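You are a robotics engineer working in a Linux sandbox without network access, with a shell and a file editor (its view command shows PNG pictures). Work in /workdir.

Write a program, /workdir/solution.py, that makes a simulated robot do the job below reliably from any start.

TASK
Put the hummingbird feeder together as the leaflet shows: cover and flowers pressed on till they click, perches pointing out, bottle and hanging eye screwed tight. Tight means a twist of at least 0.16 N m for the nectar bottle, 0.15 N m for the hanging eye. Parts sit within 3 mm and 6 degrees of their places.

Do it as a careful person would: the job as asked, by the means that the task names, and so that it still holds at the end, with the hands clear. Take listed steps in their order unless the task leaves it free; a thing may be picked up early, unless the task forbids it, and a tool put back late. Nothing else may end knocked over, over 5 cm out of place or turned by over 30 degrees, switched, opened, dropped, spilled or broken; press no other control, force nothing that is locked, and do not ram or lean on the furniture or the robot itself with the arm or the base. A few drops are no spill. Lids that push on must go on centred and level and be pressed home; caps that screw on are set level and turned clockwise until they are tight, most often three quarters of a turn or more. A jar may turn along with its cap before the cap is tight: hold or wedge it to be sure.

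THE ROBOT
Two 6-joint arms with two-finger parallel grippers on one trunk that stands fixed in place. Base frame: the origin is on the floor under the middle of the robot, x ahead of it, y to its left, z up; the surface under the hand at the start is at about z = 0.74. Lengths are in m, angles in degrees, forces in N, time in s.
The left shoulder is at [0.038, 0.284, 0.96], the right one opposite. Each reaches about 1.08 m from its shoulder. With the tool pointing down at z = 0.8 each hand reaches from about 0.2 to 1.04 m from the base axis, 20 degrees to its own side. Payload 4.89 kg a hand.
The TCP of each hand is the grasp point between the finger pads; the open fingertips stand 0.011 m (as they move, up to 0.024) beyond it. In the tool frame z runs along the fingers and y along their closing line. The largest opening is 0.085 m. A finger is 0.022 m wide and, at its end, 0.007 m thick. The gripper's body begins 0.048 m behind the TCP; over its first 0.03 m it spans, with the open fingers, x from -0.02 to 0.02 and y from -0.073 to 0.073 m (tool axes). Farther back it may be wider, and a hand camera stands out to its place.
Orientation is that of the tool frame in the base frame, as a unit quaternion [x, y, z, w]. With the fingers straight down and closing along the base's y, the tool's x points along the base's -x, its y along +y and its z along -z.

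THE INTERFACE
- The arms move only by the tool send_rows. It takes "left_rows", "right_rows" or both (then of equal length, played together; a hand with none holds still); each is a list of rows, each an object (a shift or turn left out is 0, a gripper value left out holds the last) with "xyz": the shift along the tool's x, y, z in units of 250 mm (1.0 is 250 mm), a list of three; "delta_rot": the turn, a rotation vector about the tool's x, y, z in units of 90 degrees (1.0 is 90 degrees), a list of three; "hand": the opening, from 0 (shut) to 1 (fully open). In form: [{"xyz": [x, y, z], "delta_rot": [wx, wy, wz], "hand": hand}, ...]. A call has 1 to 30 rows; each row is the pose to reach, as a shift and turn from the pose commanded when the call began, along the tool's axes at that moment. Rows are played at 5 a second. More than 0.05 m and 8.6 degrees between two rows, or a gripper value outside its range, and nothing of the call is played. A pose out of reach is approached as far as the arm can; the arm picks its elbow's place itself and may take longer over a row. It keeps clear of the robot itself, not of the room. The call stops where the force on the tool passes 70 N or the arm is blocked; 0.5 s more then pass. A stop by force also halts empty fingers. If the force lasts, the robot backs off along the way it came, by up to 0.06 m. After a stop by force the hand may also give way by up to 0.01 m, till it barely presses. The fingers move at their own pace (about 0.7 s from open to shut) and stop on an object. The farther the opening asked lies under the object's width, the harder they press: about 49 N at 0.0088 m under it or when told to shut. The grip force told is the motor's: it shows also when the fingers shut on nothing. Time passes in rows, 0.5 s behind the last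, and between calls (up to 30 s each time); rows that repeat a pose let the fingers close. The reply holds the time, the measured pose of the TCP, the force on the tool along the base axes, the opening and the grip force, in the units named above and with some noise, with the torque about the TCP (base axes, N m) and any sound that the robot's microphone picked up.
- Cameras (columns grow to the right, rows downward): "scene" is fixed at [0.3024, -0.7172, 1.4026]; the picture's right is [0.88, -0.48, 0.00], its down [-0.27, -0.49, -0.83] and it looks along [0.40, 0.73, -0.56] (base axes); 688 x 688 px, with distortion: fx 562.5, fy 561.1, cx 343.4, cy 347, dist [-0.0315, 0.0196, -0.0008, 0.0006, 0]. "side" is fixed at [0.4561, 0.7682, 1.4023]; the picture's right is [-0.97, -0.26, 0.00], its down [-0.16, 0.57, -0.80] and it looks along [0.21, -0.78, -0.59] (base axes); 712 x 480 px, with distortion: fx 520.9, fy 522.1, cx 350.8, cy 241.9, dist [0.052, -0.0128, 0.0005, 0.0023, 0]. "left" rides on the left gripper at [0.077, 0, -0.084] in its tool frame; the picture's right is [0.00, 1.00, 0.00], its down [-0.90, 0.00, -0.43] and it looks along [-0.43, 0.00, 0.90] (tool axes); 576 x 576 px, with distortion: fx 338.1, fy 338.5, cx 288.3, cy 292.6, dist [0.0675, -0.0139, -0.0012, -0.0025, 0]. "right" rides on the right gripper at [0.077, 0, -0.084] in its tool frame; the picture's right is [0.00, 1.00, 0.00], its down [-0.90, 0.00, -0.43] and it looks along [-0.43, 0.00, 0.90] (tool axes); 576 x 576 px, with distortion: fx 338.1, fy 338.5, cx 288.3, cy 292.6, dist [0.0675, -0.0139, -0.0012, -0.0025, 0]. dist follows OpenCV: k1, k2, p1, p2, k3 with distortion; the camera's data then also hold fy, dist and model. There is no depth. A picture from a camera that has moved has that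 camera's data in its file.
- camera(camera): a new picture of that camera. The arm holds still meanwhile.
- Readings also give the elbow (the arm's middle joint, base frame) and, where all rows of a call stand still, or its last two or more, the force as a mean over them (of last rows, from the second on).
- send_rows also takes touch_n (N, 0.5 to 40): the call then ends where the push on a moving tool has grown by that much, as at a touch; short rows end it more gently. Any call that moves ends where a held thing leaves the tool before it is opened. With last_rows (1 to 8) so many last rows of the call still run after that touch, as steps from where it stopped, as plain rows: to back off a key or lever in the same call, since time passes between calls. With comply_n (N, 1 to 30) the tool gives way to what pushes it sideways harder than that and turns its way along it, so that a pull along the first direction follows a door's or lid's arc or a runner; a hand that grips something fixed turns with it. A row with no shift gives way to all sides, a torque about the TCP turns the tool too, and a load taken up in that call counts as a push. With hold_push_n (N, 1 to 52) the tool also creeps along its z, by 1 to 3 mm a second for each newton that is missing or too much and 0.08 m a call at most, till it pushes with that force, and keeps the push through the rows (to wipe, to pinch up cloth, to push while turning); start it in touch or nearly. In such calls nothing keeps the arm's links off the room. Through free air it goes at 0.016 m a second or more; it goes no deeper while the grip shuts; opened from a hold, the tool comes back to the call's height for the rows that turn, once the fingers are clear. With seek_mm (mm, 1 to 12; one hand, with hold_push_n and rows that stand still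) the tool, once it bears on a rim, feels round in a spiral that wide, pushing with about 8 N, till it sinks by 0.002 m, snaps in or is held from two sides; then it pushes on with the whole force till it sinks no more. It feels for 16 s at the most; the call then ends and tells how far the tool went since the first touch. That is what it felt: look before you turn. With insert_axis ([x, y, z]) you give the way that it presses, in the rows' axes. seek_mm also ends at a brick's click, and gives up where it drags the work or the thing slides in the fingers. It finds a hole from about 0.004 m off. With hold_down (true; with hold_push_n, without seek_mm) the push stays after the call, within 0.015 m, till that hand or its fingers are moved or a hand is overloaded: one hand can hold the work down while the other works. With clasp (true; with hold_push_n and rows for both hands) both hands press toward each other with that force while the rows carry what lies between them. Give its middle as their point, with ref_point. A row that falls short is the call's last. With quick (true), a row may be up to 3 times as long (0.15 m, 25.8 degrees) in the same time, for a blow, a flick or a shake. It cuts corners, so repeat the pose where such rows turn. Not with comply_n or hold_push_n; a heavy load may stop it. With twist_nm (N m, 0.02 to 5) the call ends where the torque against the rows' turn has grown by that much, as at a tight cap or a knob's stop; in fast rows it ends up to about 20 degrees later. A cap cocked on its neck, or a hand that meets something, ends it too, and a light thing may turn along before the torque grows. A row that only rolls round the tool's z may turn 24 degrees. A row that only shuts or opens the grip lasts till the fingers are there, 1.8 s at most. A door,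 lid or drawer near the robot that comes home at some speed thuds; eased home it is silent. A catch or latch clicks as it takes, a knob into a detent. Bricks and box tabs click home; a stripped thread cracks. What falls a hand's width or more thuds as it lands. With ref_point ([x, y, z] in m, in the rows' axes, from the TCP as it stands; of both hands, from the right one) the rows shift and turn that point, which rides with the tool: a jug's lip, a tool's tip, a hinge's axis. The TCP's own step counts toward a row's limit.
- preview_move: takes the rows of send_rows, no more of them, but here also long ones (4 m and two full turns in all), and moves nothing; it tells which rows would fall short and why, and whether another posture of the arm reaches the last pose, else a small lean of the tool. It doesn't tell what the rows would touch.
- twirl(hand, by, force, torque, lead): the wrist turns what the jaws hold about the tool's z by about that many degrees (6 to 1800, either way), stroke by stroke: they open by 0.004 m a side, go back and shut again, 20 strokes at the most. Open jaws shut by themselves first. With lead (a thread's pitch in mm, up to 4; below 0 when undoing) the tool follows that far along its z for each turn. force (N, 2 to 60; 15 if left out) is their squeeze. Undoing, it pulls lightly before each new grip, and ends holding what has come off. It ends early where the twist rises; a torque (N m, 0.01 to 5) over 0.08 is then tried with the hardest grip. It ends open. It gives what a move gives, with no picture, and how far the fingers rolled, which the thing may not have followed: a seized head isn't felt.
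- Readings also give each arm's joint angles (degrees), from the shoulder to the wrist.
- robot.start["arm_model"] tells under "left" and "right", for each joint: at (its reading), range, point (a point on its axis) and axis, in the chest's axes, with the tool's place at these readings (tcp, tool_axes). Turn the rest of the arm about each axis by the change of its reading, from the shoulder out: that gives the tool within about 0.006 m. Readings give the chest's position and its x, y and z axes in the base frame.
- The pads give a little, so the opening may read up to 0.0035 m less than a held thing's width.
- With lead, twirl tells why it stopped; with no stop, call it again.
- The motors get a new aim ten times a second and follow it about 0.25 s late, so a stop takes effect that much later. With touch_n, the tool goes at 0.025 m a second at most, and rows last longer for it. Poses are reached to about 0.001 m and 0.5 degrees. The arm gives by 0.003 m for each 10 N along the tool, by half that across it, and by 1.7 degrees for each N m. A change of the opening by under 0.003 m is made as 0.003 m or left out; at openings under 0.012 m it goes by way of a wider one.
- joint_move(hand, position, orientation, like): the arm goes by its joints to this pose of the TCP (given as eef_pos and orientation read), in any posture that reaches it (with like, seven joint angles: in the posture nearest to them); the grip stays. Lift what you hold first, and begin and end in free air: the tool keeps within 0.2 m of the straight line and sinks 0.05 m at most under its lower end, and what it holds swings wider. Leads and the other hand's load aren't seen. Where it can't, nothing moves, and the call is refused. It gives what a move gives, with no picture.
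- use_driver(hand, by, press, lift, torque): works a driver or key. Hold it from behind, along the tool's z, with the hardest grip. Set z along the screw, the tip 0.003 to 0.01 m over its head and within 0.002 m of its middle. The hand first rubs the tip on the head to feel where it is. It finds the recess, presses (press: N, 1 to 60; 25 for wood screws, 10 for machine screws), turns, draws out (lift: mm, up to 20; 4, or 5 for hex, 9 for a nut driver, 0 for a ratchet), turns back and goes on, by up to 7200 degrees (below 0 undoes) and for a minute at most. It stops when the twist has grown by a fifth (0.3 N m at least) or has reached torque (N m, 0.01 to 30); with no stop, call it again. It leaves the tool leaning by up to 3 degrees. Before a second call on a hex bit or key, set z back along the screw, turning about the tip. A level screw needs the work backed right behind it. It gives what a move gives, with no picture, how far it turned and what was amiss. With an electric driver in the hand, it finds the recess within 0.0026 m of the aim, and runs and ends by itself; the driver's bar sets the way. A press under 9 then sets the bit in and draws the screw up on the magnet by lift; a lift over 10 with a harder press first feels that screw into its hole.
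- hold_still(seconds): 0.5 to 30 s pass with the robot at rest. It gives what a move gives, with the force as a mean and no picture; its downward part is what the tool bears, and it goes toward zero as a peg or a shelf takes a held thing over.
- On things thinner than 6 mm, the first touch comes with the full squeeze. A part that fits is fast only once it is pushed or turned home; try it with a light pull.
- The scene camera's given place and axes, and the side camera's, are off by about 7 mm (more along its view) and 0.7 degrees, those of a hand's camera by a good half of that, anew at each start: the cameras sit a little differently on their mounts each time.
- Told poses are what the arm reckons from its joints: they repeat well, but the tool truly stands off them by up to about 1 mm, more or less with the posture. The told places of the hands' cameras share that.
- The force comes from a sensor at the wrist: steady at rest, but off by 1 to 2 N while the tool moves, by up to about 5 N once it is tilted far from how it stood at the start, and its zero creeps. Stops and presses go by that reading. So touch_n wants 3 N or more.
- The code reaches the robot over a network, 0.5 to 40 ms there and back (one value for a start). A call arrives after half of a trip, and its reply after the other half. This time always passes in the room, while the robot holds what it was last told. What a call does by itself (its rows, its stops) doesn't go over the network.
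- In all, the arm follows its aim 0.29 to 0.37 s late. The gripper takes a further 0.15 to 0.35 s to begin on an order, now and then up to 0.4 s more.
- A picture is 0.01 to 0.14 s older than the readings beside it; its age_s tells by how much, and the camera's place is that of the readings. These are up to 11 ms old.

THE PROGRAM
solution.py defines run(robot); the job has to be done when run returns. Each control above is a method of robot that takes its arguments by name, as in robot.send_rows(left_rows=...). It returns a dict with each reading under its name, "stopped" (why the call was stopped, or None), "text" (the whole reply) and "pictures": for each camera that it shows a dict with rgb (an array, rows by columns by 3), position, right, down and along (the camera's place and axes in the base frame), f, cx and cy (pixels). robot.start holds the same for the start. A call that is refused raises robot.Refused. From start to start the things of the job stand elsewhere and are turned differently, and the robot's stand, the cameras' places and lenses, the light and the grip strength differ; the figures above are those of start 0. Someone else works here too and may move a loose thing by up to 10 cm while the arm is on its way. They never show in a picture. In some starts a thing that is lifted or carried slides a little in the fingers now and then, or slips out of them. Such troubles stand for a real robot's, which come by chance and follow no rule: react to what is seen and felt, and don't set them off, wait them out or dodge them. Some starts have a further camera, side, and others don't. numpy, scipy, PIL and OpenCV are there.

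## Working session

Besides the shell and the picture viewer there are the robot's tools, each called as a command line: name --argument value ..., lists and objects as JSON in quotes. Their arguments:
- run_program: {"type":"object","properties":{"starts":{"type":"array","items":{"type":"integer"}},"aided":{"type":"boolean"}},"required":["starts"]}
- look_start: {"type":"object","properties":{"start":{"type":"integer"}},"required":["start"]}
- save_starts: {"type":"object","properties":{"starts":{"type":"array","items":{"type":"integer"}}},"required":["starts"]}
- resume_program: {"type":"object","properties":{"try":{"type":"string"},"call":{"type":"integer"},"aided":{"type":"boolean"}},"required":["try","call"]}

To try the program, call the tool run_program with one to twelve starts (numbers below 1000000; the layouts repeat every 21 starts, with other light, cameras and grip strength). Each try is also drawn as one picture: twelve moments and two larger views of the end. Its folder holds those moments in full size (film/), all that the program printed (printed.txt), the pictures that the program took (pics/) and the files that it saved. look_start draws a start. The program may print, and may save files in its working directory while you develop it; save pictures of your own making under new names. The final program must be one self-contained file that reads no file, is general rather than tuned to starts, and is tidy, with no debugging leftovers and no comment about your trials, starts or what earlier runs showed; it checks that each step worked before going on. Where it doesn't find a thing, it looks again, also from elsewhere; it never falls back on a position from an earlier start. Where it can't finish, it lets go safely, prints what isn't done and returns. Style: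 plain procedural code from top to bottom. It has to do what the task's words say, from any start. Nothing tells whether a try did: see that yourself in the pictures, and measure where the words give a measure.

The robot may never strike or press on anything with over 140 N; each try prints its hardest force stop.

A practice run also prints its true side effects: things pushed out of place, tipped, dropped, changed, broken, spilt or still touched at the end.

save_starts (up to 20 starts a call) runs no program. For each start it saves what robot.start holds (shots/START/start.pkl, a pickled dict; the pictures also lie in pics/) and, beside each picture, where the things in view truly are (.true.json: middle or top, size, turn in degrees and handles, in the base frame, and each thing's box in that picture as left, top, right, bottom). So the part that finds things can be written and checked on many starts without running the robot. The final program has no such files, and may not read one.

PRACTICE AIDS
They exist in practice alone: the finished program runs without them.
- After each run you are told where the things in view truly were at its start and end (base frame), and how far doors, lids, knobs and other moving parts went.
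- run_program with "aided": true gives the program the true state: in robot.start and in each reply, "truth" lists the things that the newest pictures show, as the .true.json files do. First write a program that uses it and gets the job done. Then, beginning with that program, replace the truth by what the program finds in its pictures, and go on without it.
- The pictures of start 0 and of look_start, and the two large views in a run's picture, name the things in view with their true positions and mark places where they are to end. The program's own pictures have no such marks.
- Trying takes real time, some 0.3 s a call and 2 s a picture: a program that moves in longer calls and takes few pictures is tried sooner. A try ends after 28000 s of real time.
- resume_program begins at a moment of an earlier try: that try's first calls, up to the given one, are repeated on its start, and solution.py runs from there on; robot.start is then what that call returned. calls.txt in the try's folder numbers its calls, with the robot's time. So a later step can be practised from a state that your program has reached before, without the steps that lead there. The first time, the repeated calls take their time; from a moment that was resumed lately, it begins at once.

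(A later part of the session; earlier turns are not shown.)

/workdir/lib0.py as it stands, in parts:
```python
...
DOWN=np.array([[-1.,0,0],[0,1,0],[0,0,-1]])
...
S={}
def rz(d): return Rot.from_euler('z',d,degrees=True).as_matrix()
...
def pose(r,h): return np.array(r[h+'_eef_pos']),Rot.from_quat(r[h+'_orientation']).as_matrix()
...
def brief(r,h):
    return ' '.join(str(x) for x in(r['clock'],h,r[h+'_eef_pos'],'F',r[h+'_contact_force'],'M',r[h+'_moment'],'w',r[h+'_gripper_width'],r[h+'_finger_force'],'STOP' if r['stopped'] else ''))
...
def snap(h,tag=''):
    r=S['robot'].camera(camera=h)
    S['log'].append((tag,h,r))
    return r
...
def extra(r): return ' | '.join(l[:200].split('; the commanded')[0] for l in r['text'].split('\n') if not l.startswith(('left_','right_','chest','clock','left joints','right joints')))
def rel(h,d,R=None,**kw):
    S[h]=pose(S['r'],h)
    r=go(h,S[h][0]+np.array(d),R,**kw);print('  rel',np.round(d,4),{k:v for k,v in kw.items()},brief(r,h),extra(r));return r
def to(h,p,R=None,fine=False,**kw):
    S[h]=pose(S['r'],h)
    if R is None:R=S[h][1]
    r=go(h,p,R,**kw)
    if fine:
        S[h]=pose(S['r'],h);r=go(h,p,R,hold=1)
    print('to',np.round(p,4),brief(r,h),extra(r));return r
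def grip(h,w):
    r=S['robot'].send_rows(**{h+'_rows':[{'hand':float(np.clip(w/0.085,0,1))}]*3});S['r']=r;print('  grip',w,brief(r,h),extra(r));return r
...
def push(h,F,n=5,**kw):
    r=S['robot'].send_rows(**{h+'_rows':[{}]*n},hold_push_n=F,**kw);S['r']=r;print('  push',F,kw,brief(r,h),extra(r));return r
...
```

resume_program --try "011_start0" --call 214 --aided true

```text
start 0: the program ran to its end; ended at 295 s after 11 calls; force stops 0; side effects: hf bottle is still touched; picture: runs/012_start0/film.png
truly, at the start (base frame, m): nectar basin middle [0.715, -0.027, 0.754], turned 3.0 degrees; perch middle [0.617, -0.163, 0.754], turned -125.0 degrees; perch middle [0.692, 0.08, 0.754], turned -19.0 degrees; perch middle [0.587, 0.345, 0.754], turned 158.0 degrees; perch middle [0.886, 0.312, 0.754], turned 180.0 degrees; ant moat middle [0.903, 0.077, 0.748], turned 119.0 degrees; feeder cover middle [0.737, 0.212, 0.754], turned -87.0 degrees; feeding flower middle [0.861, -0.089, 0.751], turned 107.0 degrees; feeding flower middle [0.869, -0.311, 0.751], turned 94.0 degrees; feeding flower middle [0.843, -0.37, 0.751], turned 21.0 degrees; feeding flower middle [0.649, -0.23, 0.751], turned 84.0 degrees; nectar bottle middle [0.897, -0.245, 0.768], turned -68.0 degrees; hanging eye middle [0.843, -0.156, 0.747], turned 140.0 degrees; flower holder middle [0.755, -0.265, 0.747], turned -90.0 degrees
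truly, at the end (base frame, m): nectar basin middle [0.717, -0.024, 0.754], turned 2.0 degrees; perch middle [0.72, -0.113, 0.772], turned -87.0 degrees; perch middle [0.692, 0.08, 0.754], turned -19.0 degrees; perch middle [0.587, 0.345, 0.754], turned 158.0 degrees; perch middle [0.886, 0.312, 0.754], turned 180.0 degrees; ant moat middle [0.903, 0.077, 0.748], turned 119.0 degrees; feeder cover middle [0.717, -0.024, 0.773], turned -87.0 degrees; feeding flower middle [0.861, -0.089, 0.751], turned 107.0 degrees; feeding flower middle [0.869, -0.311, 0.751], turned 94.0 degrees; feeding flower middle [0.843, -0.37, 0.751], turned 21.0 degrees; feeding flower middle [0.672, -0.026, 0.775], turned 84.0 degrees; nectar bottle middle [0.717, -0.024, 0.838], turned 134.0 degrees; hanging eye middle [0.843, -0.156, 0.747], turned 140.0 degrees; flower holder middle [0.755, -0.265, 0.747], turned -90.0 degrees; bottle holder middle [0.968, -0.17, 0.753], turned -103.0 degrees; leaflet middle [1.129, -0.101, 0.873], turned -91.0 degrees
284.2 left [0.7168, -0.0238, 0.8708] F [-2.2, 1.2, 9.3] M [0.06, 0.02, 0.01] w 0.0561 47.6  [24.3, 47.5, 0.0, 62.6, 110.1, 90.1, 114.2]
  roll 45 {'hold_push_n': 8, 'twist_nm': 0.2} 286.4 left [0.7169, -0.0239, 0.8704] F [-1.4, 0.6, 7.6] M [0.09, 0.07, 0.05] w 0.0561 48.4  69.5 
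   T [(' cover', [0.717, -0.024, 0.773], -87.0, 0), ('bottle', [0.717, -0.024, 0.84], -45.0, 0), ('holder', [0.968, -0.17, 0.753], -103.0, 0)]
  roll 45 {'hold_push_n': 8, 'twist_nm': 0.2} 288.7 left [0.7173, -0.024, 0.87] F [-1.5, 0.8, 8.1] M [0.05, 0.05, 0.04] w 0.0561 48.2  24.3 
   T [(' cover', [0.717, -0.024, 0.773], -87.0, 0), ('bottle', [0.717, -0.024, 0.839], -91.0, 0), ('holder', [0.968, -0.17, 0.753], -103.0, 0)]
  roll 45 {'hold_push_n': 8, 'twist_nm': 0.2} 290.9 left [0.7172, -0.0242, 0.8696] F [-2.2, 0.3, 7.4] M [0.12, -0.02, 0.04] w 0.0561 48.0  -20.6 
   T [(' cover', [0.717, -0.024, 0.773], -87.0, 0), ('bottle', [0.717, -0.024, 0.839], -135.0, 0), ('holder', [0.968, -0.17, 0.753], -103.0, 0)]
  roll 45 {'hold_push_n': 8, 'twist_nm': 0.2} 293.2 left [0.7169, -0.0241, 0.8691] F [-1.6, 0.3, 7.7] M [0.09, 0.07, 0.04] w 0.0561 48.0  -65.6 
   T [(' cover', [0.717, -0.024, 0.773], -87.0, 0), ('bottle', [0.717, -0.024, 0.839], 180.0, 0), ('holder', [0.968, -0.17, 0.753], -103.0, 0)]
  roll 45 {'hold_push_n': 8, 'twist_nm': 0.2} 295.4 left [0.7167, -0.0239, 0.8688] F [-2.8, -0.7, 7.4] M [0.0, 0.02, 0.04] w 0.0561 48.2  -110.8 
   T [(' cover', [0.717, -0.024, 0.773], -87.0, 0), ('bottle', [0.717, -0.024, 0.838], 134.0, 0), ('holder', [0.968, -0.17, 0.753], -103.0, 0)]
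```

```bash
cd /workdir; tail -4 runs/012_start0/calls.txt; cat > e11.py <<'EOF'
def tp(*names,cam='side'):
    r=S['robot'].camera(camera=cam)
    print('   T',[(t['name'][-6:],t['centre'],t['yaw'],t['tilt']) for t in r['truth'] if any(n in t['name'] for n in names)])
def roll(h,deg,step=8,**kw):
    n=int(np.ceil(abs(deg)/step))
    r=S['robot'].send_rows(**{h+'_rows':[{'delta_rot':[0,0,deg*k/n/90]} for k in range(1,n+1)]+[{'delta_rot':[0,0,deg/90]}]*2},**kw);S['r']=r;print('  roll',deg,kw,brief(r,h),r[h+'_joint angles'][6],extra(r));return r
def run(robot):
    S['robot']=robot;S['r']=robot.hold_still(seconds=0.5);S['log']=[]
    for h in('left','right'): S[h]=pose(S['r'],h)
    h='left'
    print(brief(S['r'],h),S['r'][h+'_joint angles'])
    rel(h,[0,0,0.0005]);grip(h,0.068);roll(h,-270,step=20);grip(h,0)
    for k in range(6):
        r=roll(h,45,hold_push_n=8,twist_nm=0.2);tp('bottle','cover')
        if r['stopped']:break
    r=robot.hold_still(seconds=1);print(brief(r,h))
EOF
cat lib0.py e11.py > solution.py
```

```text
222 293.2 s send_rows
223 293.2 s camera
224 295.4 s send_rows
225 295.5 s camera
```

resume_program --try "012_start0" --call 224 --aided true

```text
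start 0: the program ran to its end; ended at 320 s after 18 calls; force stops 0; side effects: hf bottle is still touched; picture: runs/013_start0/film.png
truly, at the start (base frame, m): nectar basin middle [0.715, -0.027, 0.754], turned 3.0 degrees; perch middle [0.617, -0.163, 0.754], turned -125.0 degrees; perch middle [0.692, 0.08, 0.754], turned -19.0 degrees; perch middle [0.587, 0.345, 0.754], turned 158.0 degrees; perch middle [0.886, 0.312, 0.754], turned 180.0 degrees; ant moat middle [0.903, 0.077, 0.748], turned 119.0 degrees; feeder cover middle [0.737, 0.212, 0.754], turned -87.0 degrees; feeding flower middle [0.861, -0.089, 0.751], turned 107.0 degrees; feeding flower middle [0.869, -0.311, 0.751], turned 94.0 degrees; feeding flower middle [0.843, -0.37, 0.751], turned 21.0 degrees; feeding flower middle [0.649, -0.23, 0.751], turned 84.0 degrees; nectar bottle middle [0.897, -0.245, 0.768], turned -68.0 degrees; hanging eye middle [0.843, -0.156, 0.747], turned 140.0 degrees; flower holder middle [0.755, -0.265, 0.747], turned -90.0 degrees
truly, at the end (base frame, m): nectar basin middle [0.718, -0.024, 0.754], turned 1.0 degrees; perch middle [0.72, -0.113, 0.771], turned -88.0 degrees; perch middle [0.692, 0.08, 0.754], turned -19.0 degrees; perch middle [0.587, 0.345, 0.754], turned 158.0 degrees; perch middle [0.886, 0.312, 0.754], turned 180.0 degrees; ant moat middle [0.903, 0.077, 0.748], turned 119.0 degrees; feeder cover middle [0.718, -0.024, 0.773], turned -88.0 degrees; feeding flower middle [0.861, -0.089, 0.751], turned 107.0 degrees; feeding flower middle [0.869, -0.311, 0.751], turned 94.0 degrees; feeding flower middle [0.843, -0.37, 0.751], turned 21.0 degrees; feeding flower middle [0.673, -0.025, 0.775], turned 83.0 degrees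; nectar bottle middle [0.718, -0.024, 0.836], turned -135.0 degrees; hanging eye middle [0.843, -0.156, 0.747], turned 140.0 degrees; flower holder middle [0.755, -0.265, 0.747], turned -90.0 degrees; bottle holder middle [0.968, -0.17, 0.753], turned -103.0 degrees; leaflet middle [1.129, -0.101, 0.873], turned -91.0 degrees
296.5 left [0.7166, -0.0242, 0.8689] F [-2.8, -0.8, 7.3] M [0.01, 0.02, 0.04] w 0.0561 47.6  [24.3, 47.6, 0.0, 62.6, 110.1, 89.9, -110.8]
  rel [0.     0.     0.0005] {} 297.3 left [0.7166, -0.0242, 0.8689] F [-2.8, -0.5, 7.4] M [-0.02, 0.02, 0.03] w 0.0561 48.1  
  grip 0.068 299.5 left [0.7165, -0.0242, 0.8689] F [-0.4, -0.1, 0.1] M [-0.01, -0.07, 0.01] w 0.0685 0.1  
  roll -270 {} 303.4 left [0.7169, -0.0238, 0.8648] F [0.2, -0.3, -0.2] M [0.03, 0.03, 0.0] w 0.0685 0.1  159.2 
  grip 0 305.0 left [0.7169, -0.0239, 0.865] F [-0.8, 0.1, -0.2] M [0.0, -0.09, -0.01] w 0.0561 47.6  
  roll 45 {'hold_push_n': 8, 'twist_nm': 0.2} 307.2 left [0.7171, -0.0239, 0.8645] F [-1.7, 1.2, 7.1] M [-0.03, 0.04, 0.04] w 0.0561 47.9  114.3 
   T [(' cover', [0.717, -0.024, 0.773], -88.0, 0), ('bottle', [0.717, -0.024, 0.838], 90.0, 0), ('holder', [0.968, -0.17, 0.753], -103.0, 0)]
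  roll 45 {'hold_push_n': 8, 'twist_nm': 0.2} 309.5 left [0.7173, -0.024, 0.8643] F [-1.9, 0.9, 7.6] M [0.02, 0.03, 0.04] w 0.0561 47.3  69.3 
   T [(' cover', [0.717, -0.024, 0.773], -88.0, 0), ('bottle', [0.717, -0.024, 0.838], 44.0, 0), ('holder', [0.968, -0.17, 0.753], -103.0, 0)]
  roll 45 {'hold_push_n': 8, 'twist_nm': 0.2} 311.8 left [0.7174, -0.0239, 0.8639] F [-2.3, 0.8, 6.9] M [0.19, -0.14, 0.04] w 0.0561 47.9  24.1 
   T [(' cover', [0.717, -0.024, 0.773], -88.0, 0), ('bottle', [0.717, -0.024, 0.837], -1.0, 0), ('holder', [0.968, -0.17, 0.753], -103.0, 0)]
  roll 45 {'hold_push_n': 8, 'twist_nm': 0.2} 314.0 left [0.7174, -0.0241, 0.8632] F [-2.5, 0.9, 7.0] M [0.22, -0.1, 0.04] w 0.0561 48.2  -20.5 
   T [(' cover', [0.717, -0.024, 0.773], -88.0, 0), ('bottle', [0.717, -0.024, 0.837], -45.0, 0), ('holder', [0.968, -0.17, 0.753], -103.0, 0)]
  roll 45 {'hold_push_n': 8, 'twist_nm': 0.2} 316.3 left [0.7176, -0.024, 0.8628] F [0.8, -0.4, 6.3] M [-0.02, 0.07, 0.03] w 0.0561 47.7  -65.6 
   T [(' cover', [0.718, -0.024, 0.773], -88.0, 0), ('bottle', [0.718, -0.024, 0.836], -90.0, 0), ('holder', [0.968, -0.17, 0.753], -103.0, 0)]
  roll 45 {'hold_push_n': 8, 'twist_nm': 0.2} 318.5 left [0.7176, -0.024, 0.8625] F [-0.7, 0.0, 8.6] M [-0.06, -0.13, 0.03] w 0.0561 48.3  -110.5 
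   T [(' cover', [0.718, -0.024, 0.773], -88.0, 0), ('bottle', [0.718, -0.024, 0.836], -135.0, 0), ('holder', [0.968, -0.17, 0.753], -103.0, 0)]
320.1 left [0.7176, -0.024, 0.8624] F [-0.8, 0.0, 8.3] M [-0.05, -0.15, 0.03] w 0.0561 48.0
```

```bash
cd /workdir; tail -3 runs/013_start0/calls.txt; cat > e12.py <<'EOF'
def tp(*names,cam='side'):
    r=S['robot'].camera(camera=cam)
    print('   T',[(t['name'][-6:],t['centre'],t['yaw'],t['tilt']) for t in r['truth'] if any(n in t['name'] for n in names)])
def roll(h,deg,step=8,**kw):
    n=int(np.ceil(abs(deg)/step))
    r=S['robot'].send_rows(**{h+'_rows':[{'delta_rot':[0,0,deg*k/n/90]} for k in range(1,n+1)]+[{'delta_rot':[0,0,deg/90]}]*2},**kw);S['r']=r;print('  roll',deg,kw,brief(r,h),r[h+'_joint angles'][6],extra(r));return r
def run(robot):
    S['robot']=robot;S['r']=robot.hold_still(seconds=0.5);S['log']=[]
    for h in('left','right'): S[h]=pose(S['r'],h)
    h='left'
    grip(h,0.068);roll(h,-270,step=20);grip(h,0)
    for k in range(9):
        r=roll(h,30,step=5,hold_push_n=10,twist_nm=0.2);tp('bottle','cover')
        if r['stopped']:break
    r=robot.hold_still(seconds=1);print(brief(r,h))
EOF
cat lib0.py e12.py > solution.py
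```

```text
240 318.5 s send_rows
241 318.5 s camera
242 320.1 s hold_still
```

resume_program --try "013_start0" --call 241 --aided true

```text
start 0: the program ran to its end; ended at 349 s after 23 calls; force stops 0; side effects: hf bottle is still touched; picture: runs/014_start0/film.png
truly, at the start (base frame, m): nectar basin middle [0.715, -0.027, 0.754], turned 3.0 degrees; perch middle [0.617, -0.163, 0.754], turned -125.0 degrees; perch middle [0.692, 0.08, 0.754], turned -19.0 degrees; perch middle [0.587, 0.345, 0.754], turned 158.0 degrees; perch middle [0.886, 0.312, 0.754], turned 180.0 degrees; ant moat middle [0.903, 0.077, 0.748], turned 119.0 degrees; feeder cover middle [0.737, 0.212, 0.754], turned -87.0 degrees; feeding flower middle [0.861, -0.089, 0.751], turned 107.0 degrees; feeding flower middle [0.869, -0.311, 0.751], turned 94.0 degrees; feeding flower middle [0.843, -0.37, 0.751], turned 21.0 degrees; feeding flower middle [0.649, -0.23, 0.751], turned 84.0 degrees; nectar bottle middle [0.897, -0.245, 0.768], turned -68.0 degrees; hanging eye middle [0.843, -0.156, 0.747], turned 140.0 degrees; flower holder middle [0.755, -0.265, 0.747], turned -90.0 degrees
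truly, at the end (base frame, m): nectar basin middle [0.718, -0.024, 0.754], turned -43.0 degrees; perch middle [0.657, -0.089, 0.772], turned -133.0 degrees; perch middle [0.692, 0.08, 0.754], turned -19.0 degrees; perch middle [0.587, 0.345, 0.754], turned 158.0 degrees; perch middle [0.886, 0.312, 0.754], turned 180.0 degrees; ant moat middle [0.903, 0.077, 0.748], turned 119.0 degrees; feeder cover middle [0.718, -0.024, 0.773], turned -133.0 degrees; feeding flower middle [0.861, -0.089, 0.751], turned 107.0 degrees; feeding flower middle [0.869, -0.311, 0.751], turned 94.0 degrees; feeding flower middle [0.843, -0.37, 0.751], turned 21.0 degrees; feeding flower middle [0.685, 0.007, 0.775], turned 38.0 degrees; nectar bottle middle [0.718, -0.024, 0.834], turned -45.0 degrees; hanging eye middle [0.843, -0.156, 0.747], turned 140.0 degrees; flower holder middle [0.755, -0.265, 0.747], turned -90.0 degrees; bottle holder middle [0.968, -0.17, 0.753], turned -103.0 degrees; leaflet middle [1.129, -0.101, 0.873], turned -91.0 degrees
bottle', [0.717, -0.024, 0.836], -165.0, 0), ('holder', [0.968, -0.17, 0.753], -103.0, 0)]
  roll 30 {'hold_push_n': 10, 'twist_nm': 0.2} 331.7 left [0.7174, -0.0236, 0.8576] F [1.0, 1.6, 10.5] M [0.04, 0.04, 0.03] w 0.0561 48.3  99.5 
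   T [(' cover', [0.717, -0.024, 0.773], -88.0, 0), ('bottle', [0.717, -0.024, 0.836], 165.0, 0), ('holder', [0.968, -0.17, 0.753], -103.0, 0)]
  roll 30 {'hold_push_n': 10, 'twist_nm': 0.2} 334.0 left [0.7178, -0.0238, 0.8574] F [2.1, 1.1, 8.9] M [0.06, 0.13, 0.02] w 0.0561 48.7  69.5 
   T [(' cover', [0.717, -0.024, 0.773], -89.0, 0), ('bottle', [0.717, -0.024, 0.835], 135.0, 0), ('holder', [0.968, -0.17, 0.753], -103.0, 0)]
  roll 30 {'hold_push_n': 10, 'twist_nm': 0.2} 336.2 left [0.718, -0.0241, 0.8572] F [0.9, -0.4, 9.2] M [0.01, 0.08, 0.04] w 0.0561 48.4  39.3 
   T [(' cover', [0.717, -0.024, 0.773], -89.0, 0), ('bottle', [0.717, -0.024, 0.835], 105.0, 0), ('holder', [0.968, -0.17, 0.753], -103.0, 0)]
  roll 30 {'hold_push_n': 10, 'twist_nm': 0.2} 338.5 left [0.718, -0.0243, 0.8571] F [0.7, -0.6, 11.5] M [0.05, 0.13, 0.04] w 0.0561 48.3  9.3 
   T [(' cover', [0.717, -0.024, 0.773], -89.0, 0), ('bottle', [0.717, -0.024, 0.835], 75.0, 0), ('holder', [0.968, -0.17, 0.753], -103.0, 0)]
  roll 30 {'hold_push_n': 10, 'twist_nm': 0.2} 340.8 left [0.7178, -0.0246, 0.8569] F [0.5, -0.5, 10.4] M [0.03, 0.11, 0.03] w 0.0561 48.2  -20.8 
   T [(' cover', [0.717, -0.024, 0.773], -89.0, 0), ('bottle', [0.717, -0.024, 0.835], 45.0, 0), ('holder', [0.968, -0.17, 0.753], -103.0, 0)]
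  roll 30 {'hold_push_n': 10, 'twist_nm': 0.2} 343.4 left [0.7172, -0.0243, 0.8563] F [0.4, -0.1, 10.3] M [-0.02, 0.08, 0.14] w 0.0561 48.2  -50.6 
   T [(' cover', [0.717, -0.024, 0.773], -90.0, 0), ('bottle', [0.717, -0.024, 0.834], 15.0, 0), ('holder', [0.968, -0.17, 0.753], -103.0, 0)]
  roll 30 {'hold_push_n': 10, 'twist_nm': 0.2} 345.7 left [0.7176, -0.024, 0.8562] F [-0.9, -0.7, 9.4] M [0.16, 0.08, 0.17] w 0.0561 48.6  -80.4 
   T [(' cover', [0.718, -0.023, 0.773], -108.0, 0), ('bottle', [0.718, -0.023, 0.834], -15.0, 0), ('holder', [0.968, -0.17, 0.753], -103.0, 0)]
  roll 30 {'hold_push_n': 10, 'twist_nm': 0.2} 347.9 left [0.7174, -0.0244, 0.8562] F [-1.1, -0.2, 11.1] M [0.15, 0.08, 0.2] w 0.0561 47.8  -110.3 
   T [(' cover', [0.718, -0.024, 0.773], -133.0, 0), ('bottle', [0.718, -0.024, 0.834], -45.0, 0), ('holder', [0.968, -0.17, 0.753], -103.0, 0)]
349.5 left [0.7174, -0.0244, 0.8562] F [-1.2, 0.0, 10.9] M [0.12, 0.07, 0.2] w 0.0561 47.9
```

```bash
cd /workdir; tail -9 runs/014_start0/calls.txt; cat > e13.py <<'EOF'
def tp(*names,cam='side'):
    r=S['robot'].camera(camera=cam)
    print('   T',[(t['name'][-6:],t['centre'][2],t['yaw']) for t in r['truth'] if any(n in t['name'] for n in names)])
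def roll(h,deg,step=8,**kw):
    n=int(np.ceil(abs(deg)/step))
    r=S['robot'].send_rows(**{h+'_rows':[{'delta_rot':[0,0,deg*k/n/90]} for k in range(1,n+1)]+[{'delta_rot':[0,0,deg/90]}]*2},**kw);S['r']=r;print('  roll',deg,r[h+'_contact_force'][2],r[h+'_moment'][2],r[h+'_joint angles'][6],extra(r),end='');return r
def run(robot):
    S['robot']=robot;S['r']=robot.hold_still(seconds=0.5);S['log']=[]
    for h in('left','right'): S[h]=pose(S['r'],h)
    h='left'
    push(h,30)
    for k in range(14):
        r=roll(h,12,step=3,hold_push_n=30);tp('r bottle','cover')
        if r['stopped']:break
    r=robot.hold_still(seconds=1);print(brief(r,h))
EOF
cat lib0.py e13.py > solution.py
```

```text
256 340.8 s send_rows
257 340.8 s camera
258 343.4 s send_rows
259 343.4 s camera
260 345.7 s send_rows
261 345.7 s camera
262 347.9 s send_rows
263 347.9 s camera
264 349.5 s hold_still
```

resume_program --try "014_start0" --call 255 --aided true

```text
start 0: the program ran to its end; ended at 369 s after 31 calls; force stops 0; side effects: hf bottle is still touched; picture: runs/015_start0/film.png
truly, at the start (base frame, m): nectar basin middle [0.715, -0.027, 0.754], turned 3.0 degrees; perch middle [0.617, -0.163, 0.754], turned -125.0 degrees; perch middle [0.692, 0.08, 0.754], turned -19.0 degrees; perch middle [0.587, 0.345, 0.754], turned 158.0 degrees; perch middle [0.886, 0.312, 0.754], turned 180.0 degrees; ant moat middle [0.903, 0.077, 0.748], turned 119.0 degrees; feeder cover middle [0.737, 0.212, 0.754], turned -87.0 degrees; feeding flower middle [0.861, -0.089, 0.751], turned 107.0 degrees; feeding flower middle [0.869, -0.311, 0.751], turned 94.0 degrees; feeding flower middle [0.843, -0.37, 0.751], turned 21.0 degrees; feeding flower middle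 [0.649, -0.23, 0.751], turned 84.0 degrees; nectar bottle middle [0.897, -0.245, 0.768], turned -68.0 degrees; hanging eye middle [0.843, -0.156, 0.747], turned 140.0 degrees; flower holder middle [0.755, -0.265, 0.747], turned -90.0 degrees
truly, at the end (base frame, m): nectar basin middle [0.72, -0.025, 0.754], turned -75.0 degrees; perch middle [0.631, -0.029, 0.771], turned -177.0 degrees; perch middle [0.692, 0.08, 0.754], turned -19.0 degrees; perch middle [0.587, 0.345, 0.754], turned 158.0 degrees; perch middle [0.886, 0.312, 0.754], turned 180.0 degrees; ant moat middle [0.903, 0.077, 0.748], turned 119.0 degrees; feeder cover middle [0.72, -0.025, 0.773], turned -177.0 degrees; feeding flower middle [0.861, -0.089, 0.751], turned 107.0 degrees; feeding flower middle [0.869, -0.311, 0.751], turned 94.0 degrees; feeding flower middle [0.843, -0.37, 0.751], turned 21.0 degrees; feeding flower middle [0.718, 0.02, 0.775], turned -6.0 degrees; nectar bottle middle [0.72, -0.025, 0.834], turned -91.0 degrees; hanging eye middle [0.843, -0.156, 0.747], turned 140.0 degrees; flower holder middle [0.755, -0.265, 0.747], turned -90.0 degrees; bottle holder middle [0.968, -0.17, 0.753], turned -103.0 degrees; leaflet middle [1.129, -0.101, 0.873], turned -91.0 degrees
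  push 30 {} 341.2 left [0.7181, -0.0246, 0.8569] F [-3.6, 1.8, 30.3] M [0.16, 0.24, 0.03] w 0.0561 48.4  
  roll 12 29.7 0.03 -2.4    T [(' cover', 0.773, -89.0), ('bottle', 0.835, 63.0)]
  roll 12 29.9 0.05 -14.7    T [(' cover', 0.773, -89.0), ('bottle', 0.835, 51.0)]
  roll 12 29.5 0.04 -26.6    T [(' cover', 0.773, -89.0), ('bottle', 0.834, 39.0)]
  roll 12 30.1 0.04 -38.6    T [(' cover', 0.773, -89.0), ('bottle', 0.834, 27.0)]
  roll 12 30.0 0.17 -50.4    T [(' cover', 0.773, -89.0), ('bottle', 0.834, 15.0)]
  roll 12 29.7 0.29 -62.2    T [(' cover', 0.773, -89.0), ('bottle', 0.834, 3.0)]
  roll 12 28.8 0.33 -74.3    T [(' cover', 0.773, -95.0), ('bottle', 0.834, -9.0)]
  roll 12 28.6 0.33 -86.1    T [(' cover', 0.773, -107.0), ('bottle', 0.834, -20.0)]
  roll 12 29.5 0.32 -98.1    T [(' cover', 0.773, -119.0), ('bottle', 0.834, -32.0)]
  roll 12 29.3 0.33 -110.3    T [(' cover', 0.773, -131.0), ('bottle', 0.834, -44.0)]
  roll 12 30.0 0.33 -122.0    T [(' cover', 0.773, -142.0), ('bottle', 0.834, -55.0)]
  roll 12 31.4 0.32 -134.1    T [(' cover', 0.773, -154.0), ('bottle', 0.834, -67.0)]
  roll 12 28.9 0.34 -146.0    T [(' cover', 0.773, -166.0), ('bottle', 0.834, -79.0)]
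  roll 12 30.9 0.33 -158.1    T [(' cover', 0.773, -177.0), ('bottle', 0.834, -91.0)]
368.7 left [0.7193, -0.0245, 0.8542] F [0.0, -0.4, 30.8] M [0.05, 0.05, 0.31] w 0.0561 48.3
```

```bash
cd /workdir; tail -3 runs/015_start0/calls.txt; cat > e14.py <<'EOF'
def frame(z,x):
    z=np.array(z,float);z/=np.linalg.norm(z);x=np.array(x,float);x-=z*(x@z);x/=np.linalg.norm(x);return np.c_[x,np.cross(z,x),z]
def tp(*names,cam='side'):
    r=S['robot'].camera(camera=cam)
    print('   T',[(t['name'][-6:],t['centre'],t['yaw'],t['tilt']) for t in r['truth'] if any(n in t['name'] for n in names)])
import builtins
def run(robot):
    S['robot']=robot;S['r']=robot.hold_still(seconds=0.5);S['log']=[]
    for h in('left','right'): S[h]=pose(S['r'],h)
    h='left';pr=builtins.print;builtins.print=lambda *a,**k:None
    grip(h,0.085);rel(h,[0,0,0.1]);to(h,[0.7,0.05,0.98],rz(-90)@DOWN);to(h,[0.68,0.0,0.96],DOWN,hold=2);snap(h,'tower')
    to(h,[0.72,0.0,0.96],rz(90)@DOWN,hold=2);snap(h,'tower')
    M=np.array([0.903,0.077,0.74])
    to(h,[0.8,0.077,0.96],DOWN);to(h,M+[0,0,0.06],DOWN,hand=0.07/0.085,fine=True);snap(h,'moat pre');to(h,M+[0,0,0.0225],DOWN);builtins.print=pr;grip(h,0.051);builtins.print=lambda *a,**k:None
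    rel(h,[-0.03,0,0.06]);to(h,[0.80,0.03,0.96],DOWN,hold=2);snap(h,'moat held')
    C=np.array([0.7195,-0.0245,0.834+0.063])
    to(h,C+[0,0,0.04],DOWN,hold=2);snap(h,'moat over');to(h,C+[0.0,0.001,0.026],DOWN,fine=True);snap(h,'moat over2');builtins.print=pr;tp('moat','r bottle')
    rel(h,[0,0,-0.02],step=0.001,touch_n=3.5);tp('moat','r bottle');snap(h,'moat on')
    pickle.dump(S['log'],open('log.pkl','wb'))
EOF
cat lib0.py e14.py > solution.py
```

```text
284 367.1 s send_rows
285 367.2 s camera
286 368.7 s hold_still
```

resume_program --try "015_start0" --call 285 --aided true

```text
start 0: the program ran to its end; ended at 399 s after 26 calls; force stops 0; side effects: hf moat is still touched; picture: runs/016_start0/film.png
truly, at the start (base frame, m): nectar basin middle [0.715, -0.027, 0.754], turned 3.0 degrees; perch middle [0.617, -0.163, 0.754], turned -125.0 degrees; perch middle [0.692, 0.08, 0.754], turned -19.0 degrees; perch middle [0.587, 0.345, 0.754], turned 158.0 degrees; perch middle [0.886, 0.312, 0.754], turned 180.0 degrees; ant moat middle [0.903, 0.077, 0.748], turned 119.0 degrees; feeder cover middle [0.737, 0.212, 0.754], turned -87.0 degrees; feeding flower middle [0.861, -0.089, 0.751], turned 107.0 degrees; feeding flower middle [0.869, -0.311, 0.751], turned 94.0 degrees; feeding flower middle [0.843, -0.37, 0.751], turned 21.0 degrees; feeding flower middle [0.649, -0.23, 0.751], turned 84.0 degrees; nectar bottle middle [0.897, -0.245, 0.768], turned -68.0 degrees; hanging eye middle [0.843, -0.156, 0.747], turned 140.0 degrees; flower holder middle [0.755, -0.265, 0.747], turned -90.0 degrees
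truly, at the end (base frame, m): nectar basin middle [0.72, -0.025, 0.754], turned -75.0 degrees; perch middle [0.631, -0.029, 0.772], turned -177.0 degrees; perch middle [0.692, 0.08, 0.754], turned -19.0 degrees; perch middle [0.587, 0.345, 0.754], turned 158.0 degrees; perch middle [0.886, 0.312, 0.754], turned 180.0 degrees; ant moat middle [0.72, -0.023, 0.904], turned 119.0 degrees; feeder cover middle [0.72, -0.025, 0.773], turned -177.0 degrees; feeding flower middle [0.861, -0.089, 0.751], turned 107.0 degrees; feeding flower middle [0.869, -0.311, 0.751], turned 94.0 degrees; feeding flower middle [0.843, -0.37, 0.751], turned 21.0 degrees; feeding flower middle [0.718, 0.02, 0.775], turned -6.0 degrees; nectar bottle middle [0.72, -0.025, 0.834], turned -91.0 degrees; hanging eye middle [0.843, -0.156, 0.747], turned 140.0 degrees; flower holder middle [0.755, -0.265, 0.747], turned -90.0 degrees; bottle holder middle [0.968, -0.17, 0.753], turned -103.0 degrees; leaflet middle [1.129, -0.101, 0.873], turned -91.0 degrees
  grip 0.051 390.2 left [0.902, 0.0772, 0.7622] F [-0.3, 0.6, 0.1] M [-0.08, -0.05, 0.0] w 0.0533 17.0  
   T [('t moat', [0.72, -0.023, 0.909], 119.0, 0), ('bottle', [0.72, -0.025, 0.834], -91.0, 0)]
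  rel [ 0.    0.   -0.02] {'step': 0.001, 'touch_n': 3.5} 398.8 left [0.7194, -0.0232, 0.9182] F [-0.3, -0.8, 0.1] M [0.04, -0.09, 0.0] w 0.0533 16.9 STOP stopped in row 8 (left hand): the force on the tool changed by as much as was asked
   T [('t moat', [0.72, -0.023, 0.904], 119.0, 0), ('bottle', [0.72, -0.025, 0.834], -91.0, 0)]
```

```bash
cd /workdir; cat mont.py; python -c "
import pickle,cv2,numpy as np
L=pickle.load(open('runs/016_start0/log.pkl','rb'))
ims=[l[2]['pictures'][l[1]]['rgb'] for l in L];print([l[0] for l in L])
ims=[ims[i] for i in (0,1,2,3,4,6)]
cv2.imwrite('v/a.png',np.vstack([np.hstack(ims[:3]),np.hstack(ims[3:])])[...,::-1])"; tail -5 runs/016_start0/calls.txt
```

```text
import sys
from PIL import Image,ImageDraw
def mont(files,out,cols=3,size=None,crop=None):
    ims=[Image.open(f).convert('RGB') for f in files]
    if crop: ims=[i.crop(crop) for i in ims]
    if size is None: size=ims[0].size
    if isinstance(size,int): size=(size,int(size*ims[0].size[1]/ims[0].size[0]))
    W=Image.new('RGB',(size[0]*cols,size[1]*((len(ims)+cols-1)//cols)))
    for k,i in enumerate(ims):
        i=i.resize(size,Image.LANCZOS);ImageDraw.Draw(i).text((3,3),files[k].split('/')[-1],fill=(0,0,255))
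        W.paste(i,((k%cols)*size[0],(k//cols)*size[1]))
    W.save(out)
['tower', 'tower', 'moat pre', 'moat held', 'moat over', 'moat over2', 'moat on']
307 396.6 s camera
308 396.6 s camera
309 398.8 s send_rows
310 398.9 s camera
311 398.9 s camera
```

View /workdir/v/a.png

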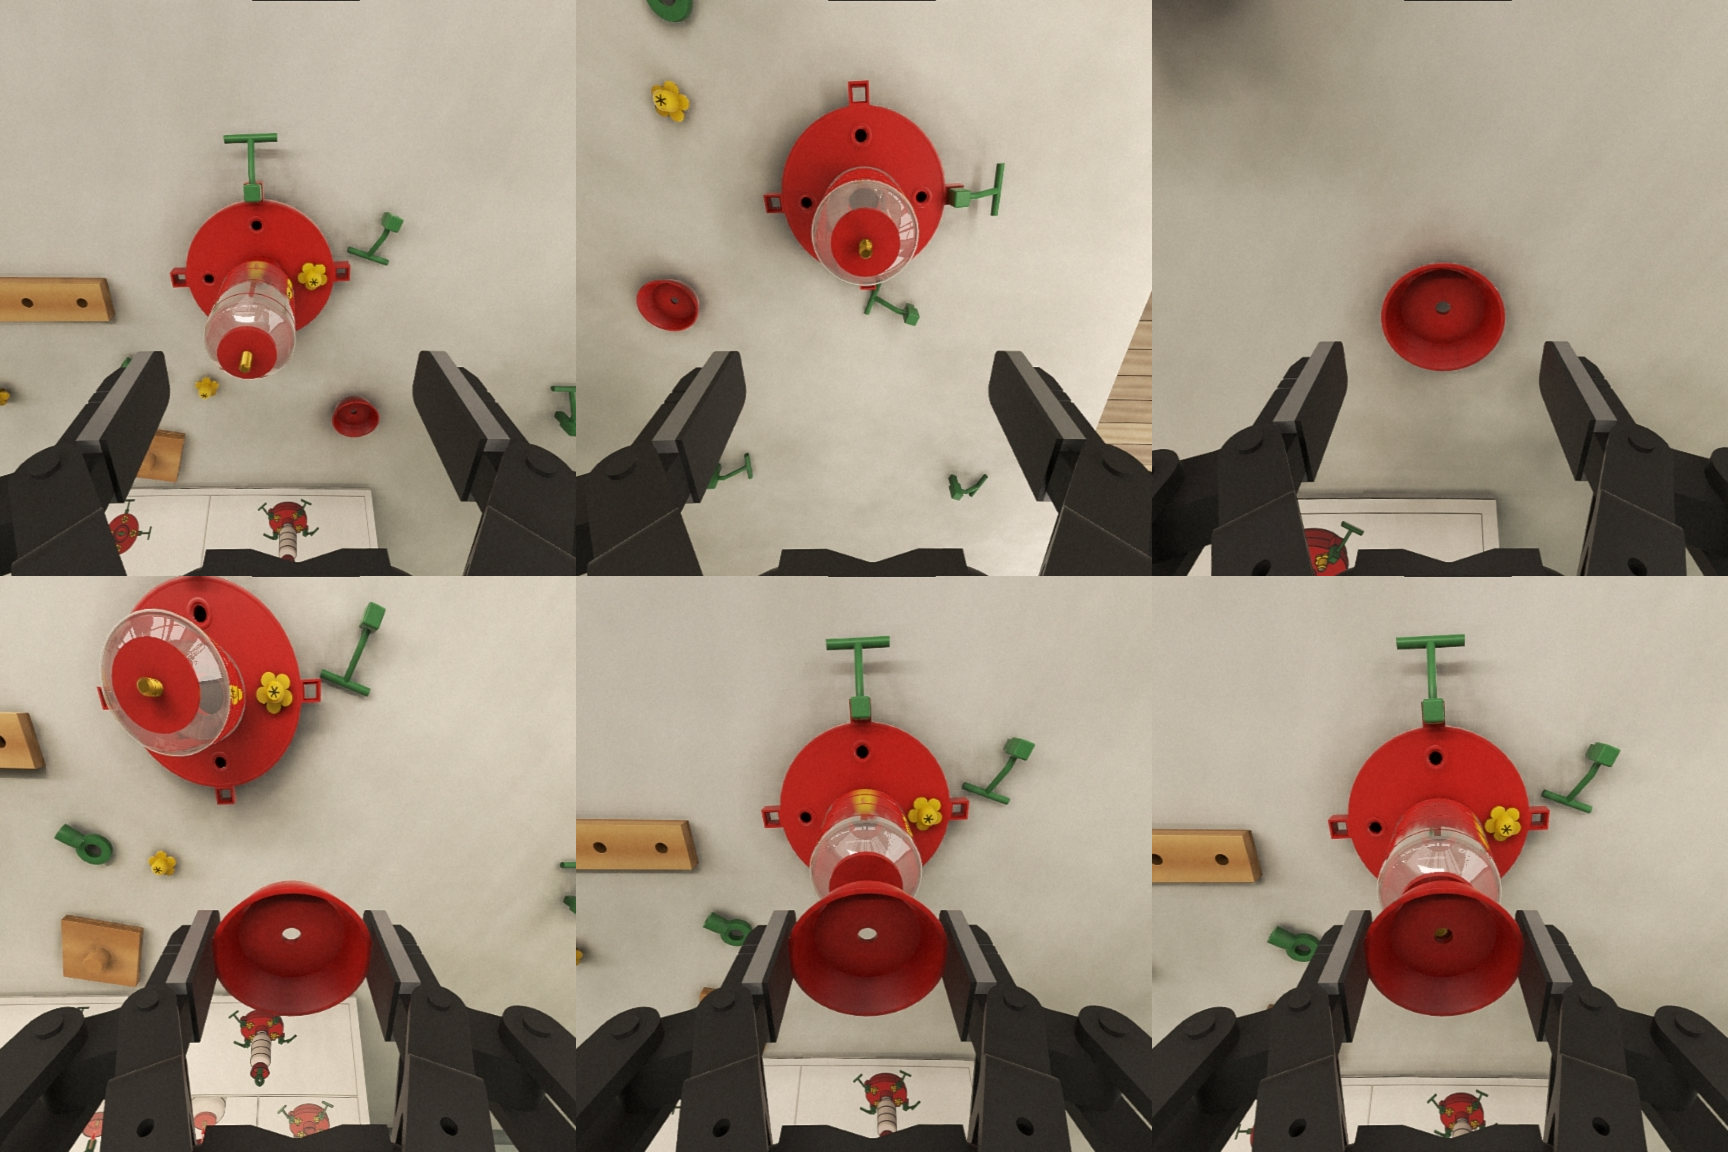

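```bash
cd /workdir; cat > e15.py <<'EOF'
def frame(z,x):
    z=np.array(z,float);z/=np.linalg.norm(z);x=np.array(x,float);x-=z*(x@z);x/=np.linalg.norm(x);return np.c_[x,np.cross(z,x),z]
def tp(*names,cam='side'):
    r=S['robot'].camera(camera=cam)
    pr('   T',[(t['name'][-6:],t['centre'],t['yaw'],t['tilt']) for t in r['truth'] if any(n in t['name'] for n in names)])
import builtins
pr=builtins.print
def loud(b): builtins.print=pr if b else (lambda *a,**k:None)
def run(robot):
    S['robot']=robot;S['r']=robot.hold_still(seconds=0.5);S['log']=[]
    for h in('left','right'): S[h]=pose(S['r'],h)
    h='left'
    push(h,8,seek_mm=3);tp('moat','r bottle');snap(h,'moat on')
    loud(0);grip(h,0.07);rel(h,[0,0,0.05]);to(h,[0.68,0.0,0.96],DOWN,hand=1,hold=2);snap(h,'tower');tp('moat','r bottle');to(h,[0.6,0.3,1.0],DOWN)
    h='right';u=rz(50)@[1,0,0];g=np.array([0.8284,-0.1727,0.749])+0.005*u
    R=frame([0,0,-1],-u);p=g+[0,0,0.0165]
    to(h,[0.8,-0.25,0.95],R,hand=0.4);to(h,p+[0,0,0.04],R,fine=True);snap(h,'eye pre');to(h,p,R);loud(1);grip(h,0);loud(0);rel(h,[0,0,0.1],hold=2);snap(h,'eye held');tp('eye',cam='right')
    H=np.array([0.56,-0.0,1.05]);a=np.array([0,1,1])/2**.5;za=np.array([0,1,-1])/2**.5
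    to(h,[0.7,-0.2,1.0]);to(h,H-0.0165*za,frame(za,-a),fine=True);tp('eye',cam='right')
    h='left';R=frame(-a,[-1,0,0]);p=H+a*0.04
    to(h,p+a*0.09,R,hand=0.35,hold=2);snap(h,'see eye');to(h,p+a*0.04,R,hold=2);snap(h,'see eye');to(h,p,R,fine=True);snap('right','both');loud(1);grip(h,0);tp('eye',cam='right');loud(0)
    grip('right',0.035);rel('right',-za*0.1);snap('right','other sees');to('right',[0.6,-0.3,0.98],DOWN)
    C=np.array([0.7195,-0.0245,0.897+0.045])
    to(h,C+[0,0,0.03],rz(90)@DOWN,hold=2);snap(h,'eye held2');to(h,C+[0,0,0.004],rz(90)@DOWN,fine=True);snap(h,'eye held2');tp('eye','moat',cam='left');loud(1)
    rel(h,[0,0,-0.02],step=0.001,touch_n=3.5);tp('eye','moat',cam='left')
    pickle.dump(S['log'],open('log.pkl','wb'))
EOF
cat lib0.py e15.py > solution.py
```

```text
(no output)
```

resume_program --try "016_start0" --call 310 --aided true

```text
start 0: the program ran to its end; ended at 453 s after 44 calls; force stops 0; side effects: hf eye is still touched; picture: runs/017_start0/film.png
truly, at the start (base frame, m): nectar basin middle [0.715, -0.027, 0.754], turned 3.0 degrees; perch middle [0.617, -0.163, 0.754], turned -125.0 degrees; perch middle [0.692, 0.08, 0.754], turned -19.0 degrees; perch middle [0.587, 0.345, 0.754], turned 158.0 degrees; perch middle [0.886, 0.312, 0.754], turned 180.0 degrees; ant moat middle [0.903, 0.077, 0.748], turned 119.0 degrees; feeder cover middle [0.737, 0.212, 0.754], turned -87.0 degrees; feeding flower middle [0.861, -0.089, 0.751], turned 107.0 degrees; feeding flower middle [0.869, -0.311, 0.751], turned 94.0 degrees; feeding flower middle [0.843, -0.37, 0.751], turned 21.0 degrees; feeding flower middle [0.649, -0.23, 0.751], turned 84.0 degrees; nectar bottle middle [0.897, -0.245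, 0.768], turned -68.0 degrees; hanging eye middle [0.843, -0.156, 0.747], turned 140.0 degrees; flower holder middle [0.755, -0.265, 0.747], turned -90.0 degrees
truly, at the end (base frame, m): nectar basin middle [0.719, -0.02, 0.754], turned -73.0 degrees; perch middle [0.631, -0.027, 0.772], turned -175.0 degrees; perch middle [0.692, 0.08, 0.754], turned -19.0 degrees; perch middle [0.587, 0.345, 0.754], turned 158.0 degrees; perch middle [0.886, 0.312, 0.754], turned 180.0 degrees; ant moat middle [0.72, -0.019, 0.892], turned 123.0 degrees; feeder cover middle [0.719, -0.02, 0.773], turned -175.0 degrees; feeding flower middle [0.861, -0.089, 0.751], turned 107.0 degrees; feeding flower middle [0.869, -0.311, 0.751], turned 94.0 degrees; feeding flower middle [0.843, -0.37, 0.751], turned 21.0 degrees; feeding flower middle [0.716, 0.025, 0.775], turned -4.0 degrees; nectar bottle middle [0.719, -0.02, 0.834], turned -89.0 degrees; hanging eye middle [0.72, -0.026, 0.919], turned -90.0 degrees; flower holder middle [0.755, -0.265, 0.747], turned -90.0 degrees; bottle holder middle [0.968, -0.17, 0.753], turned -103.0 degrees; leaflet middle [1.129, -0.101, 0.873], turned -91.0 degrees
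  push 8 {'seek_mm': 3} 410.2 left [0.7211, -0.0196, 0.8936] F [-0.2, -0.6, 2.3] M [-0.16, -0.05, -0.01] w 0.0524 6.3 STOP the left tool went since the first touch: [0.0017, 0.0041, -0.0124] | stopped in row 5 (left hand): the held thing left the tool
   T [('t moat', [0.72, -0.019, 0.893], 123.0, 0), ('bottle', [0.719, -0.02, 0.834], -89.0, 0)]
   T [('t moat', [0.72, -0.019, 0.892], 123.0, 0), ('bottle', [0.719, -0.02, 0.834], -89.0, 0)]
  grip 0 423.6 right [0.8321, -0.1693, 0.7654] F [-0.3, 0.3, 1.0] M [-0.03, -0.05, -0.01] w 0.0161 49.1  
   T [('ng eye', [0.843, -0.156, 0.847], 141.0, 98)]
   T [('ng eye', [0.559, 0.013, 1.06], 180.0, 53)]
  grip 0 439.5 left [0.5604, 0.0291, 1.0781] F [1.1, 0.5, 0.6] M [-0.2, 0.12, -0.16] w 0.0068 48.6  
   T [('ng eye', [0.559, 0.013, 1.062], 180.0, 46)]
   T [('t moat', [0.72, -0.019, 0.892], 123.0, 0), ('ng eye', [0.72, -0.026, 0.922], -90.0, 0)]
  rel [ 0.    0.   -0.02] {'step': 0.001, 'touch_n': 3.5} 453.1 left [0.7198, -0.0248, 0.9428] F [0.0, 0.1, 0.8] M [-0.02, 0.0, 0.0] w 0.0068 48.6 STOP stopped in row 7 (left hand): the force on the tool changed by as much as was asked
   T [('t moat', [0.72, -0.019, 0.892], 123.0, 0), ('ng eye', [0.72, -0.026, 0.919], -90.0, 0)]
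```

```bash
cd /workdir; tail -3 runs/017_start0/calls.txt; python -c "
import pickle,cv2,numpy as np
L=pickle.load(open('runs/017_start0/log.pkl','rb'))
ims=[l[2]['pictures'][l[1]]['rgb'] for l in L];print([l[0] for l in L])
ims=[cv2.resize(ims[i],(432,432),interpolation=cv2.INTER_AREA) for i in (1,2,3,4,5,6,7,9)]
cv2.imwrite('v/a.png',np.vstack([np.hstack(ims[:4]),np.hstack(ims[4:])])[...,::-1])"
cat > e16.py <<'EOF'
def tp(*names,cam='left'):
    r=S['robot'].camera(camera=cam)
    pr('   T',[(t['name'][-4:],t['centre'],t['yaw']) for t in r['truth'] if any(n in t['name'] for n in names)])
import builtins
pr=builtins.print
def loud(b): builtins.print=pr if b else (lambda *a,**k:None)
def roll(h,deg,step=8,**kw):
    n=int(np.ceil(abs(deg)/step))
    r=S['robot'].send_rows(**{h+'_rows':[{'delta_rot':[0,0,deg*k/n/90]} for k in range(1,n+1)]+[{'delta_rot':[0,0,deg/90]}]*2},**kw);S['r']=r;print('  roll',deg,r[h+'_eef_pos'][2],r[h+'_contact_force'],r[h+'_moment'][2],r[h+'_joint angles'][6],extra(r),end='');return r
def run(robot):
    S['robot']=robot;S['r']=robot.hold_still(seconds=0.5);S['log']=[]
    for h in('left','right'): S[h]=pose(S['r'],h)
    h='left'
    for dy in (0.002,0.001,0.0):
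        loud(0);rel(h,[0,0,0.005]);to(h,[0.7193,-0.0185+dy,0.946],rz(90)@DOWN,fine=True);loud(1)
        r=rel(h,[0,0,-0.02],step=0.001,touch_n=3.5);tp('eye','r bottle')
        if r[h+'_eef_pos'][2]<0.940:break
    push(h,8)
    for k in range(3):
        r=roll(h,90,hold_push_n=10,twist_nm=0.2);tp('eye','r bottle')
        if r['stopped']:break
EOF
cat lib0.py e16.py > solution.py
```

```text
352 451.2 s camera
353 453.1 s send_rows
354 453.2 s camera
['moat on', 'tower', 'eye pre', 'eye held', 'see eye', 'see eye', 'both', 'other sees', 'eye held2', 'eye held2']
```

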